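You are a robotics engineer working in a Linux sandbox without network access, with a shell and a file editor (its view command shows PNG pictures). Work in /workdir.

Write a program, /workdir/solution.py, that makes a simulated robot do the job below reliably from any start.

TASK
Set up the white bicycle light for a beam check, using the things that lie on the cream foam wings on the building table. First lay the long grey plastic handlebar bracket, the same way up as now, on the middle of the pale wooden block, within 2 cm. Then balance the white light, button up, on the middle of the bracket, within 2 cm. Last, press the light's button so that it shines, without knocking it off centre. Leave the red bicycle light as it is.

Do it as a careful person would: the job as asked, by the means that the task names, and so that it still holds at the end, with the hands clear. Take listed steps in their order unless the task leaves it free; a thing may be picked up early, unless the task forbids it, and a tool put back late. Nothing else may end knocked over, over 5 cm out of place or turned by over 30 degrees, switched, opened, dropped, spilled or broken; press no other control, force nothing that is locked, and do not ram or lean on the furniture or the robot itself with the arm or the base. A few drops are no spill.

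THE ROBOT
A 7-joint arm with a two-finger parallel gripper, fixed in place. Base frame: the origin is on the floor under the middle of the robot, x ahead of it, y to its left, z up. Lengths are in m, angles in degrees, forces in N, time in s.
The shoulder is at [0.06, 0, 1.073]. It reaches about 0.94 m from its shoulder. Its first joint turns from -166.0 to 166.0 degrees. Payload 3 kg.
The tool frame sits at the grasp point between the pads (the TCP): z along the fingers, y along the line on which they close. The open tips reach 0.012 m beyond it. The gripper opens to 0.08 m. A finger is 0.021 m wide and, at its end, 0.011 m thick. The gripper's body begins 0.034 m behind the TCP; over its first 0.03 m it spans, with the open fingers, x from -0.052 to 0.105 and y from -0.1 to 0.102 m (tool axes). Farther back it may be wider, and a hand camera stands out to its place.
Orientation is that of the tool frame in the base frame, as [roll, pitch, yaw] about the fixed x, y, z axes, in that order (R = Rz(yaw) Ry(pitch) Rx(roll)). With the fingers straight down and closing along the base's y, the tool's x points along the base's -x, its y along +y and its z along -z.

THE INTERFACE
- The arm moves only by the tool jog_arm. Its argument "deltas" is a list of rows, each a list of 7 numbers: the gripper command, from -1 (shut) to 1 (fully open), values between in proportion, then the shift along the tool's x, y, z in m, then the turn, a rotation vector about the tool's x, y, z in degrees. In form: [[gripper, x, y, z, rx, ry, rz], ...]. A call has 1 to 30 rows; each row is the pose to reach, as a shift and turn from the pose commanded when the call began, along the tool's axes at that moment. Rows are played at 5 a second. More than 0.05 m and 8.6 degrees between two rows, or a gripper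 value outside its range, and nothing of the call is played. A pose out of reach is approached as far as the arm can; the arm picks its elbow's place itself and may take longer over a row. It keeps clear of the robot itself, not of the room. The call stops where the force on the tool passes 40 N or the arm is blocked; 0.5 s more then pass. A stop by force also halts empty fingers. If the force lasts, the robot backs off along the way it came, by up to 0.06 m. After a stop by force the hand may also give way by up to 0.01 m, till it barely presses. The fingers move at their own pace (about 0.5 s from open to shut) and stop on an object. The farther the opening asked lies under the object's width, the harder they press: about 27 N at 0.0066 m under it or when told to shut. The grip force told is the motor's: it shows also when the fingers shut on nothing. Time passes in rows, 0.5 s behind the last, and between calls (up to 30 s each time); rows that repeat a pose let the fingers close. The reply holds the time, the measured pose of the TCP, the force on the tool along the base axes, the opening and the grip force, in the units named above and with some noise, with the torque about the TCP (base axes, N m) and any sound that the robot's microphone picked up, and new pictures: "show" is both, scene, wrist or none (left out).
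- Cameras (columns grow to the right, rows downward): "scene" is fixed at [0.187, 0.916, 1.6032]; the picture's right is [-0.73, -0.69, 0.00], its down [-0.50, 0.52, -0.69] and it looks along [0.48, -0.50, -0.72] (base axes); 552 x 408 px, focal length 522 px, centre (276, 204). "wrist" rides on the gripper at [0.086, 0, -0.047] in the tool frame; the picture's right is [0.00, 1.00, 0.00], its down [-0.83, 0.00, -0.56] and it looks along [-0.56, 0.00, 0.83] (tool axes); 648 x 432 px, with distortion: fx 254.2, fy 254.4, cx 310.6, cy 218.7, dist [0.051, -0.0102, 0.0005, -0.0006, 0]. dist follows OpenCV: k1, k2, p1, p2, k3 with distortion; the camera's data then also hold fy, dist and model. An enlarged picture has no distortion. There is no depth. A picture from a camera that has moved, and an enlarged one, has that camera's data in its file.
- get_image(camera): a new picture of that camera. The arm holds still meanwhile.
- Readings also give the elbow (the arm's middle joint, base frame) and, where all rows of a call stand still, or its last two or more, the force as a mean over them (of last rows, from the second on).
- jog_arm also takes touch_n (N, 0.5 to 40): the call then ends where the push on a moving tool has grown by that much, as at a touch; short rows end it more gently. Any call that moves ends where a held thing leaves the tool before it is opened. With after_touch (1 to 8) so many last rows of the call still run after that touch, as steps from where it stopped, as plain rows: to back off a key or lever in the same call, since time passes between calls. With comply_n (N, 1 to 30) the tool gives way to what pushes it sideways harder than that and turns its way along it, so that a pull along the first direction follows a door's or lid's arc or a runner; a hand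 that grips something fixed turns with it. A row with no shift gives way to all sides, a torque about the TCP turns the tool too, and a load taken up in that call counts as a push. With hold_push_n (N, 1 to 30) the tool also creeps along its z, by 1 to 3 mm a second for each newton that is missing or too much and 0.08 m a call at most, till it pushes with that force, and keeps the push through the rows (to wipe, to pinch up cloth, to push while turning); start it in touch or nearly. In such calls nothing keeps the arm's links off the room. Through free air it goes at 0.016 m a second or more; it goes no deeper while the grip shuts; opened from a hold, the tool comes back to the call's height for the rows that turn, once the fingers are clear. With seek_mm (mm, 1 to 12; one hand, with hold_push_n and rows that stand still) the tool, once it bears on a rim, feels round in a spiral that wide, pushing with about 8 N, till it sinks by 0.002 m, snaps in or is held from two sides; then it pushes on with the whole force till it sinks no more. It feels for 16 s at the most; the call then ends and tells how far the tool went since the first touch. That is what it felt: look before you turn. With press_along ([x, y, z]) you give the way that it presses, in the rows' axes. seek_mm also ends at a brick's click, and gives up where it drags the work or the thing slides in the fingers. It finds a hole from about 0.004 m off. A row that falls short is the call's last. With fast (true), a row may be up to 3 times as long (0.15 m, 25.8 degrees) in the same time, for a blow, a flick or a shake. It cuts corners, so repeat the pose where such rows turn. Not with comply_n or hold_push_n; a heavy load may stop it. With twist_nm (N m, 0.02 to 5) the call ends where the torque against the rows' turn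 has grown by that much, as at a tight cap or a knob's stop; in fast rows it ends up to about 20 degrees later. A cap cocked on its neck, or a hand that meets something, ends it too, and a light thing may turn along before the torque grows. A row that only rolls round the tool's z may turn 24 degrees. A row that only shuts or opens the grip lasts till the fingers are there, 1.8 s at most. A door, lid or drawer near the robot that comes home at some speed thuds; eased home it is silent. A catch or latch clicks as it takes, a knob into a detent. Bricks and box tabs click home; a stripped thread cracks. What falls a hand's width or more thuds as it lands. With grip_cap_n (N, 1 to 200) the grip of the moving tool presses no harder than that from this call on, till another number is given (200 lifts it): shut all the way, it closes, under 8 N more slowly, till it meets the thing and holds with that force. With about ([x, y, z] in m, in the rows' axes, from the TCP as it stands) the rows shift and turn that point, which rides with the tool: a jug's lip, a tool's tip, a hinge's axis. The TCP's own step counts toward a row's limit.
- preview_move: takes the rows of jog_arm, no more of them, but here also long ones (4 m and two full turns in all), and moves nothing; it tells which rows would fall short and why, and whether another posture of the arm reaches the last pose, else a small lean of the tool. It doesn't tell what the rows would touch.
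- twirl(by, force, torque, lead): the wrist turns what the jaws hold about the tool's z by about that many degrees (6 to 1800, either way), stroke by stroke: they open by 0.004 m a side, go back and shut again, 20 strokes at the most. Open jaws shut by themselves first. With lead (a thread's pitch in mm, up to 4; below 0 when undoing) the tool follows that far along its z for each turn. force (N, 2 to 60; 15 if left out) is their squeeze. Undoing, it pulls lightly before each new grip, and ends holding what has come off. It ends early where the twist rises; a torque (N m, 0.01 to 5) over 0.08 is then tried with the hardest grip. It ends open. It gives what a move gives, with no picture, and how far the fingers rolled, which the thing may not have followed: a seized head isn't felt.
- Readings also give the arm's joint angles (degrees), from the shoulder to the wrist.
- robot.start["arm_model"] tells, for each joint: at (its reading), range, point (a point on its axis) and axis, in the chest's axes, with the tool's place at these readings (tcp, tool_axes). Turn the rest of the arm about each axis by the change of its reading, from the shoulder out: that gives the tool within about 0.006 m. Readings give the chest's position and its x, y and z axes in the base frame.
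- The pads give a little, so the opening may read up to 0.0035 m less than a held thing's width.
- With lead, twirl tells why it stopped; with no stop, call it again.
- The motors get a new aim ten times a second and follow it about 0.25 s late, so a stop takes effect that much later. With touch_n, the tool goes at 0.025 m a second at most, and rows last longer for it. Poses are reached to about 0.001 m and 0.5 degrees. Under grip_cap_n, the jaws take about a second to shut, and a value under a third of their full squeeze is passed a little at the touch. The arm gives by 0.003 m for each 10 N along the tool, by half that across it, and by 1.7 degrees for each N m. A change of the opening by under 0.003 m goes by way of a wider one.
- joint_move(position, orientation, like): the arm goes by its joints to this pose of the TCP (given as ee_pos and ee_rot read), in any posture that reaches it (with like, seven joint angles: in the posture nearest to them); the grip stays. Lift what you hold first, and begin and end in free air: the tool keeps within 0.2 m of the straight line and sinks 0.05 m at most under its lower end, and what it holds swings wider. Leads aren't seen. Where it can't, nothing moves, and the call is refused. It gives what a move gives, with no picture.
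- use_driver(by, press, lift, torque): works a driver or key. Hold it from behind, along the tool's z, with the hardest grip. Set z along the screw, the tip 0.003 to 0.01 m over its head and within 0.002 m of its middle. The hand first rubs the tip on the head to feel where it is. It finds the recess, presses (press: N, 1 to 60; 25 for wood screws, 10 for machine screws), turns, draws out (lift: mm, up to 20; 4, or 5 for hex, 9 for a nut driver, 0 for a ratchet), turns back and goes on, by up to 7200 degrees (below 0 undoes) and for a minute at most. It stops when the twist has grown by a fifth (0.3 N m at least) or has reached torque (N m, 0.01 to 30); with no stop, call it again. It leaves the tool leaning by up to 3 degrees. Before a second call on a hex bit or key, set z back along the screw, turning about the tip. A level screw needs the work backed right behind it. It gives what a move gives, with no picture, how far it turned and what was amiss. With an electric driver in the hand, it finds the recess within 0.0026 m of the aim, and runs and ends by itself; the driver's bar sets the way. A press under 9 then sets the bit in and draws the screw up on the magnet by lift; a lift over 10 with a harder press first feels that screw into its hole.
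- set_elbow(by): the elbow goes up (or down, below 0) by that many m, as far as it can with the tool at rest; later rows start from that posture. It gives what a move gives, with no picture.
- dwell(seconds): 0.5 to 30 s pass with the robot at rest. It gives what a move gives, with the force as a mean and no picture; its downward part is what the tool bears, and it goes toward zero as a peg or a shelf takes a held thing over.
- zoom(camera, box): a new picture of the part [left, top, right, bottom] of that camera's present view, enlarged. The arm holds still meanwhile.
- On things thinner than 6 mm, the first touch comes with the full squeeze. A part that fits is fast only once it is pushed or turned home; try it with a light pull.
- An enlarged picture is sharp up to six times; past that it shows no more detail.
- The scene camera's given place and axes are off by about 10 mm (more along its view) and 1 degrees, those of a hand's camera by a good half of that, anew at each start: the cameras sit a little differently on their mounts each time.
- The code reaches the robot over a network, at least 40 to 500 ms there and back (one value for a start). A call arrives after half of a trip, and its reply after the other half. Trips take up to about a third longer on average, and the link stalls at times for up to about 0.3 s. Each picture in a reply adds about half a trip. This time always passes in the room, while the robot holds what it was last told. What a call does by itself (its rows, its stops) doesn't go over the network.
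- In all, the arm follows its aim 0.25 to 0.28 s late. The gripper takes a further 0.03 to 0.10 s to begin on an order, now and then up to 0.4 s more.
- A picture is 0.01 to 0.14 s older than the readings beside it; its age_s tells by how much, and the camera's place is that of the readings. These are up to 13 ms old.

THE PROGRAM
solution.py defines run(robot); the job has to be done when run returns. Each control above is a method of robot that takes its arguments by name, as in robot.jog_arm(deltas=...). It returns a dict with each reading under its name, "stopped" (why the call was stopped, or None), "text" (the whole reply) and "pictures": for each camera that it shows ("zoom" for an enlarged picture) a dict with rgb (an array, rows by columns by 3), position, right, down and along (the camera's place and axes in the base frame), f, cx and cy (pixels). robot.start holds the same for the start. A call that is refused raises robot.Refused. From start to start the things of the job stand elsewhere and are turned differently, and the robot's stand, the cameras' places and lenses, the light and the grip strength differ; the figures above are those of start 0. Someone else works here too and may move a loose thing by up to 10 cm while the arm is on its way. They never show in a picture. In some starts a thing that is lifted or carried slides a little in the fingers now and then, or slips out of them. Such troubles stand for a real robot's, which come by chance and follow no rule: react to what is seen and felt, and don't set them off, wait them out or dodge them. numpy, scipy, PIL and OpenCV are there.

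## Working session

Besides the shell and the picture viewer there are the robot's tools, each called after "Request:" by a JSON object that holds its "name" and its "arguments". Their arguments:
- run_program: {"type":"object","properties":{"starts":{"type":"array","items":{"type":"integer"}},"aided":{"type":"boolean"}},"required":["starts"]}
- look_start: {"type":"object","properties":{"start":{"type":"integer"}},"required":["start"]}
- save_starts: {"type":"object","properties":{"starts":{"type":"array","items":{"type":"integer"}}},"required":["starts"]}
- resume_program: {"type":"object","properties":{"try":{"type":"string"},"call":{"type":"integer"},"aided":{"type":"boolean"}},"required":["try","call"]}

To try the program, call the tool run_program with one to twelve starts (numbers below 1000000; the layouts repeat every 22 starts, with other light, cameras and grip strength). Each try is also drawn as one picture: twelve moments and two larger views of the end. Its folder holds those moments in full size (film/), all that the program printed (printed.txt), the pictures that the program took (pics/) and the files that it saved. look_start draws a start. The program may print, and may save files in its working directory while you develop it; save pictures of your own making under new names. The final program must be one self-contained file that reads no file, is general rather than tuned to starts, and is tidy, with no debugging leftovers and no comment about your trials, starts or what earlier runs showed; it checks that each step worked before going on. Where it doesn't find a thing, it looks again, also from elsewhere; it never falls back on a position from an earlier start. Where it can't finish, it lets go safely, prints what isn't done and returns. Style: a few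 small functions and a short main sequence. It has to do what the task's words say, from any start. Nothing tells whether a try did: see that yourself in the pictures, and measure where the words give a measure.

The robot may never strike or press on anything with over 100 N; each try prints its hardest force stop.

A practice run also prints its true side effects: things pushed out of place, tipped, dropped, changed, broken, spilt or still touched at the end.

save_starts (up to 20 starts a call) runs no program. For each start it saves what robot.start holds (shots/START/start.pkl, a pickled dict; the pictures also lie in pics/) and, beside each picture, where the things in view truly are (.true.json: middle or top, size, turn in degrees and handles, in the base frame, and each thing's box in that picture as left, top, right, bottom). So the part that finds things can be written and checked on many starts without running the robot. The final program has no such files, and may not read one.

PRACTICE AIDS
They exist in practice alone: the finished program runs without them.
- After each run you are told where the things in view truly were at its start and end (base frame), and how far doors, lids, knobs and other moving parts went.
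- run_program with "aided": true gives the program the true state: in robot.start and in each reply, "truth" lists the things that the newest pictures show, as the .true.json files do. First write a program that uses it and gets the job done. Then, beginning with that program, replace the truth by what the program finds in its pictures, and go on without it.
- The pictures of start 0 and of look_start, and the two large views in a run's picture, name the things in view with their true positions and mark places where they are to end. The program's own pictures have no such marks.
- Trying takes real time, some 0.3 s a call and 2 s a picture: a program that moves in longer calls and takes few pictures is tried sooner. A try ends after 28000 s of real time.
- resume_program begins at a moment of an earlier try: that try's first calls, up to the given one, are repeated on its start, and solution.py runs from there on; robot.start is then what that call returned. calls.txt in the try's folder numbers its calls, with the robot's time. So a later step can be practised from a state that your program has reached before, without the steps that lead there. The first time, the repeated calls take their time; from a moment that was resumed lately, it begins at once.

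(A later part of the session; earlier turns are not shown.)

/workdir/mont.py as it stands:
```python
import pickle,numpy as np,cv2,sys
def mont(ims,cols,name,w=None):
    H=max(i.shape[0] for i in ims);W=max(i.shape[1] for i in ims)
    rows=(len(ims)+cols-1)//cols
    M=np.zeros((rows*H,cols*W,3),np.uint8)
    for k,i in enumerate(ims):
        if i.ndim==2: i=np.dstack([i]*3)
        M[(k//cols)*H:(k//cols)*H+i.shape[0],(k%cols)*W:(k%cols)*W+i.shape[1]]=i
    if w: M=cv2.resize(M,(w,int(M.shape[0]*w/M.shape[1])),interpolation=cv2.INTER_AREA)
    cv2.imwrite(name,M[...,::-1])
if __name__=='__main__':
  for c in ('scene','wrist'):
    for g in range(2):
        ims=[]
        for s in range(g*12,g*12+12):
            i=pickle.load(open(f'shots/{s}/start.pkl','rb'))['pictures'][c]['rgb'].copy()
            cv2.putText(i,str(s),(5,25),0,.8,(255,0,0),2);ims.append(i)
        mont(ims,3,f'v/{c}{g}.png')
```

View /workdir/v/m.png

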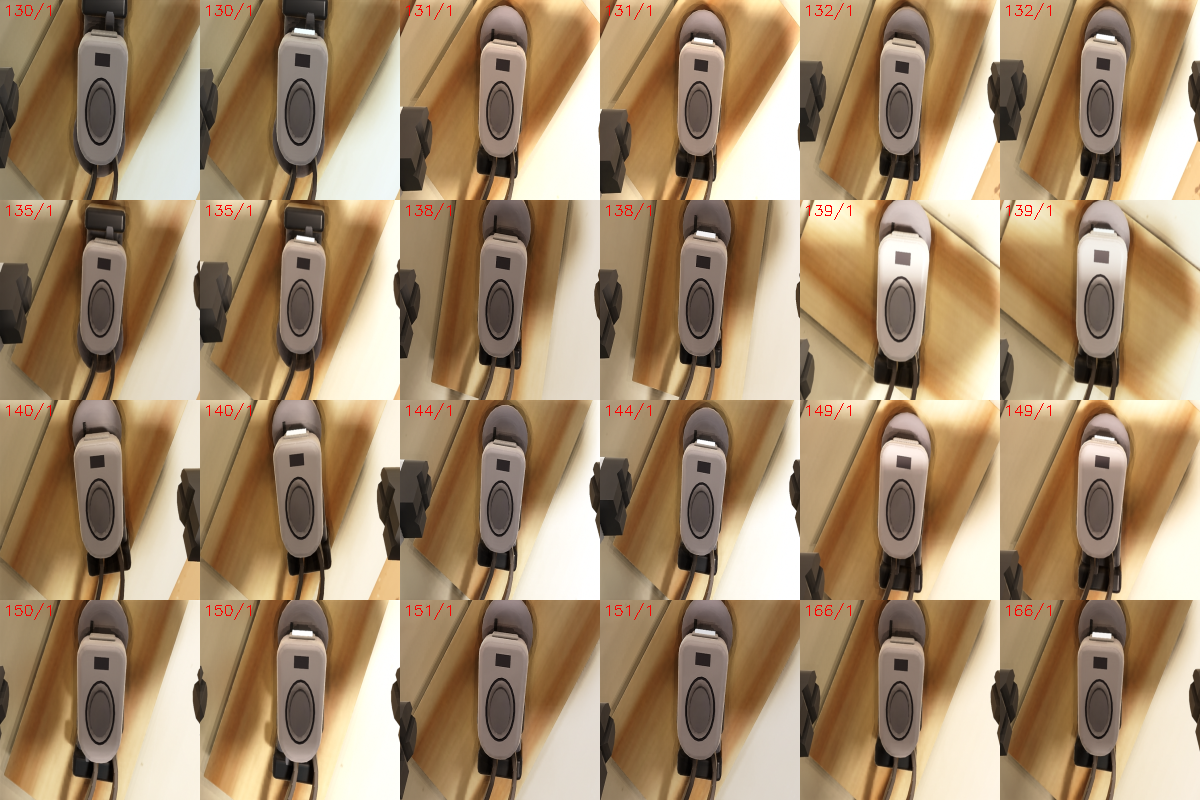

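```bash
cd /workdir; cmp solution.py final_v6.py && echo same; ls runs/060_start139/pics | grep -i zoom | grep png; cat dev/steps.py; for s in 151 138; do echo == $s; ls runs/060_start$s; wc -l runs/060_start$s/calls.txt; done
```

```text
same
148_zoom.png
160_zoom.png
# first picture of each inspect and each still_there picture of a clean run
import sys,glob,re,cv2
sys.path.insert(0,'/workdir')
from mont import mont
ims=[]
for a in sys.argv[1:]:
    name,lo,hi=a.split(':'); r=glob.glob('/workdir/runs/'+name)[0]
    C=[l.split() for l in open(r+'/calls.txt')]; s=''.join({'jog_arm':'j','joint_move':'M','get_image':'p','zoom':'Z'}.get(c[3],'?') for c in C)
    P=sorted(p for p in glob.glob(r+'/pics/*wrist.png'))[1:]; idx=[i for i,c in enumerate(s) if c=='p']
    assert len(P)==len(idx),(len(P),len(idx))
    for p,i in zip(P,idx):
        if int(lo)<=i<=int(hi) and s[i-2]!='p':
            im=cv2.resize(cv2.imread(p)[...,::-1],(324,216),interpolation=cv2.INTER_AREA).copy(); cv2.putText(im,'%s c%d'%(r.split('start')[1],i),(3,15),0,.5,(255,0,0),1); ims.append(im)
mont(ims,4,'/workdir/v/m.png')
== 151
calls.txt
film
film.png
pics
printed.txt
solution.py
150 runs/060_start151/calls.txt
== 138
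calls.txt
film
film.png
pics
printed.txt
solution.py
214 runs/060_start138/calls.txt
```

```bash
cd /workdir; cut -c1-200 runs/060_start151/calls.txt | sed -n 1,110p
```

```text
1 1.7 s jog_arm
2 5.7 s joint_move
3 6.8 s jog_arm
4 7.1 s get_image
5 10.8 s joint_move
6 12.0 s jog_arm
7 12.3 s get_image
8 13.7 s jog_arm
9 17.2 s joint_move
10 18.4 s jog_arm
11 18.7 s get_image
12 20.8 s joint_move
13 22.0 s jog_arm
14 22.3 s get_image
15 24.8 s joint_move
16 26.8 s jog_arm
17 27.1 s get_image
18 29.6 s joint_move
19 31.5 s jog_arm
20 31.8 s get_image
21 33.6 s joint_move
22 34.8 s jog_arm
23 35.1 s get_image
24 44.0 s joint_move
25 45.2 s jog_arm
26 48.1 s jog_arm
27 48.4 s get_image
28 50.2 s jog_arm
29 50.5 s get_image
30 52.3 s jog_arm
31 52.5 s get_image
32 72.2 s joint_move
33 73.5 s jog_arm
34 73.7 s get_image
35 75.6 s jog_arm
36 75.9 s get_image
37 77.8 s jog_arm
38 78.1 s get_image
39 80.2 s jog_arm
40 80.5 s get_image
41 108.3 s jog_arm
42 110.8 s joint_move
43 112.0 s jog_arm
44 116.4 s jog_arm
45 116.7 s get_image
46 118.5 s jog_arm
47 118.7 s get_image
48 120.5 s jog_arm
49 120.8 s get_image
50 128.7 s jog_arm
51 130.4 s joint_move
52 131.8 s jog_arm
53 132.1 s get_image
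54 135.7 s jog_arm
55 137.9 s jog_arm
56 139.5 s jog_arm
57 141.7 s jog_arm
58 143.3 s jog_arm
59 144.8 s joint_move
60 146.0 s jog_arm
61 148.7 s jog_arm
62 149.0 s get_image
63 150.8 s jog_arm
64 151.1 s get_image
65 152.8 s jog_arm
66 153.1 s get_image
67 159.8 s joint_move
68 161.0 s jog_arm
69 165.4 s jog_arm
70 165.7 s get_image
71 167.4 s jog_arm
72 167.7 s get_image
73 169.5 s jog_arm
74 169.8 s get_image
75 176.2 s jog_arm
76 177.9 s joint_move
77 179.4 s jog_arm
78 179.7 s get_image
79 183.3 s jog_arm
80 185.5 s jog_arm
81 187.1 s jog_arm
82 191.1 s jog_arm
83 191.4 s get_image
84 195.2 s jog_arm
85 196.4 s jog_arm
86 198.4 s jog_arm
87 199.8 s jog_arm
88 201.4 s jog_arm
89 203.0 s jog_arm
90 204.6 s jog_arm
91 206.1 s joint_move
92 207.3 s jog_arm
93 210.5 s jog_arm
94 210.8 s get_image
95 212.4 s jog_arm
96 212.6 s get_image
97 214.4 s jog_arm
98 214.7 s get_image
99 221.3 s jog_arm
100 228.2 s joint_move
101 229.6 s jog_arm
102 229.9 s get_image
103 231.7 s jog_arm
104 234.3 s jog_arm
105 235.9 s jog_arm
106 243.9 s jog_arm
107 245.9 s jog_arm
108 247.5 s jog_arm
109 247.8 s get_image
110 251.8 s jog_arm
```

```bash
cd /workdir; python3 dev/steps.py 060_start151:40:100; cp v/m.png v/m151.png; python3 - <<'E'
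import cv2,numpy as np
a=[cv2.imread('runs/060_start139/pics/%s_zoom.png'%n) for n in ('148','160')]
cv2.imwrite('v/z139.png',np.hstack(a))
E
```

```text
(no output)
```

View /workdir/v/z139.png

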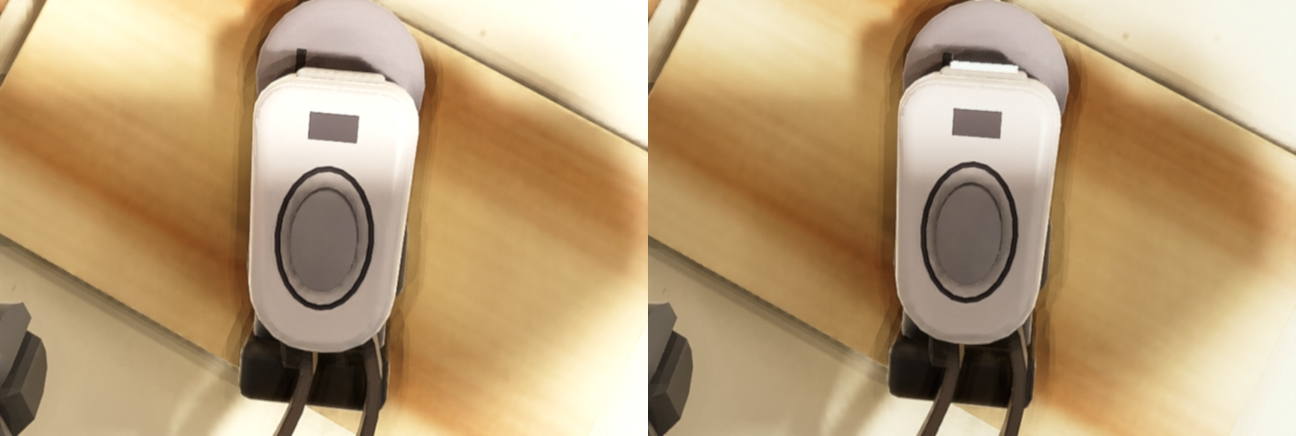

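View /workdir/v/m151.png

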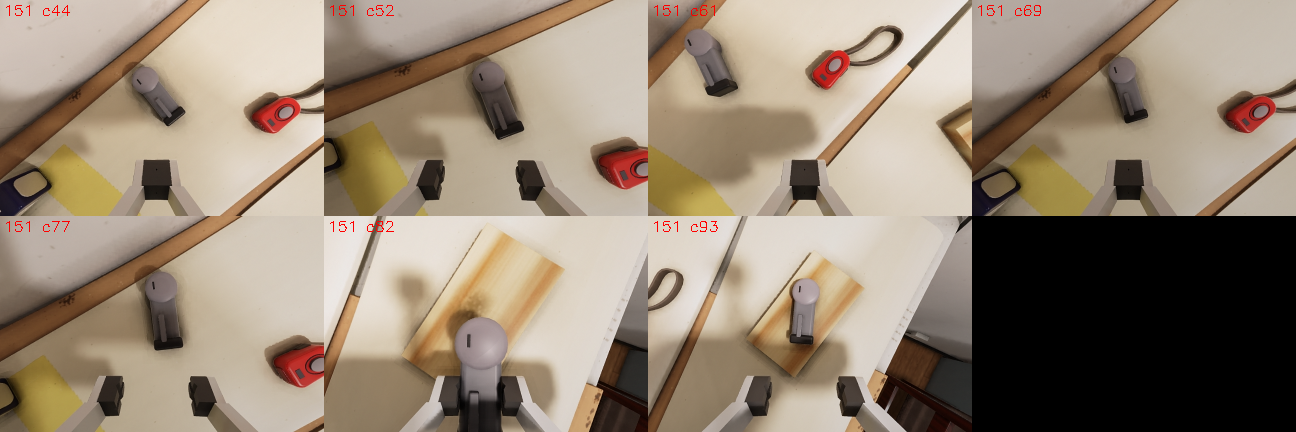

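View /workdir/runs/060_start138/film.png

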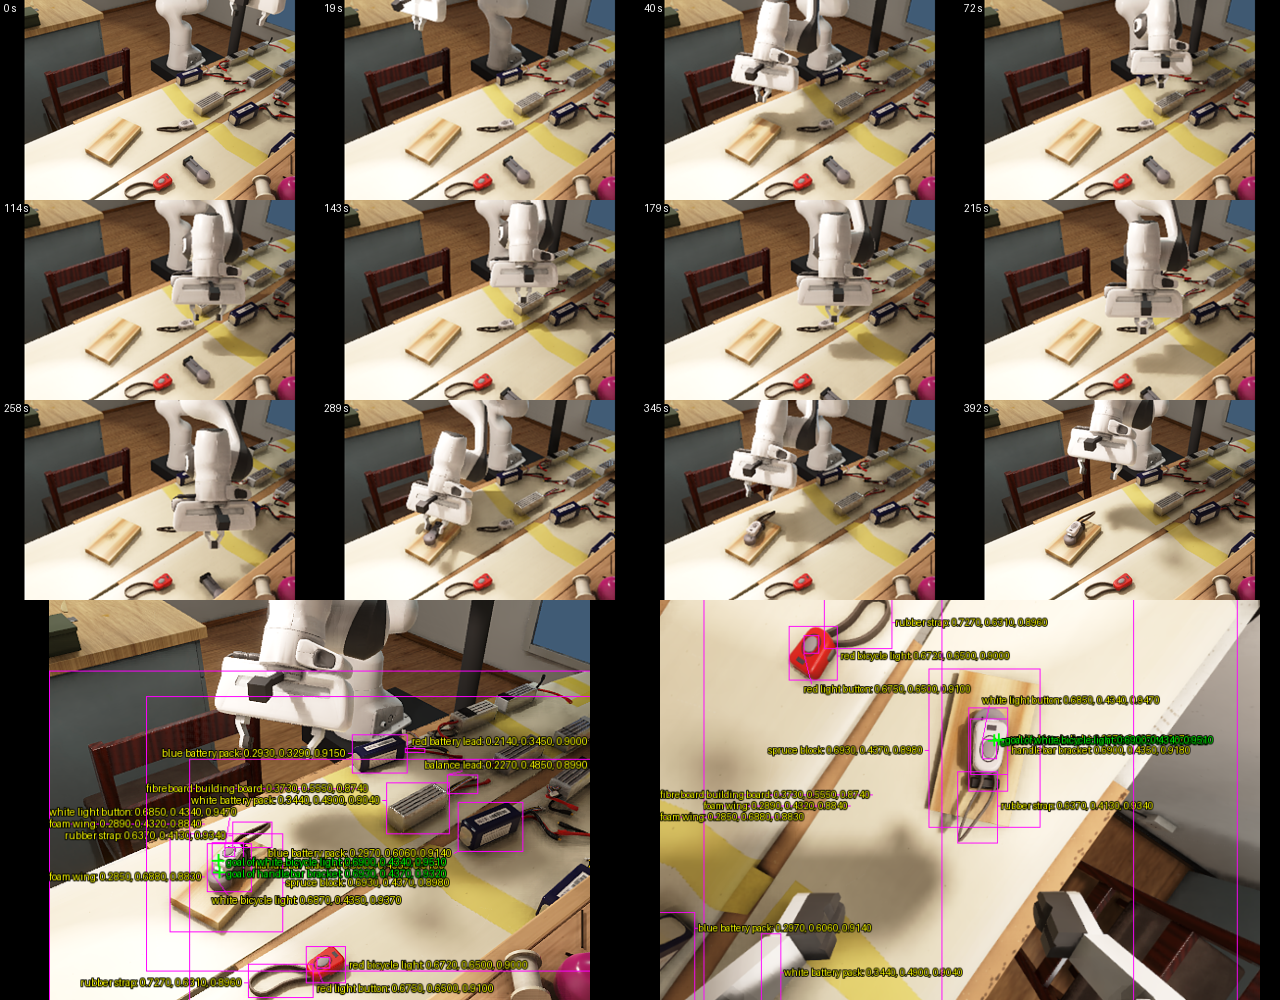

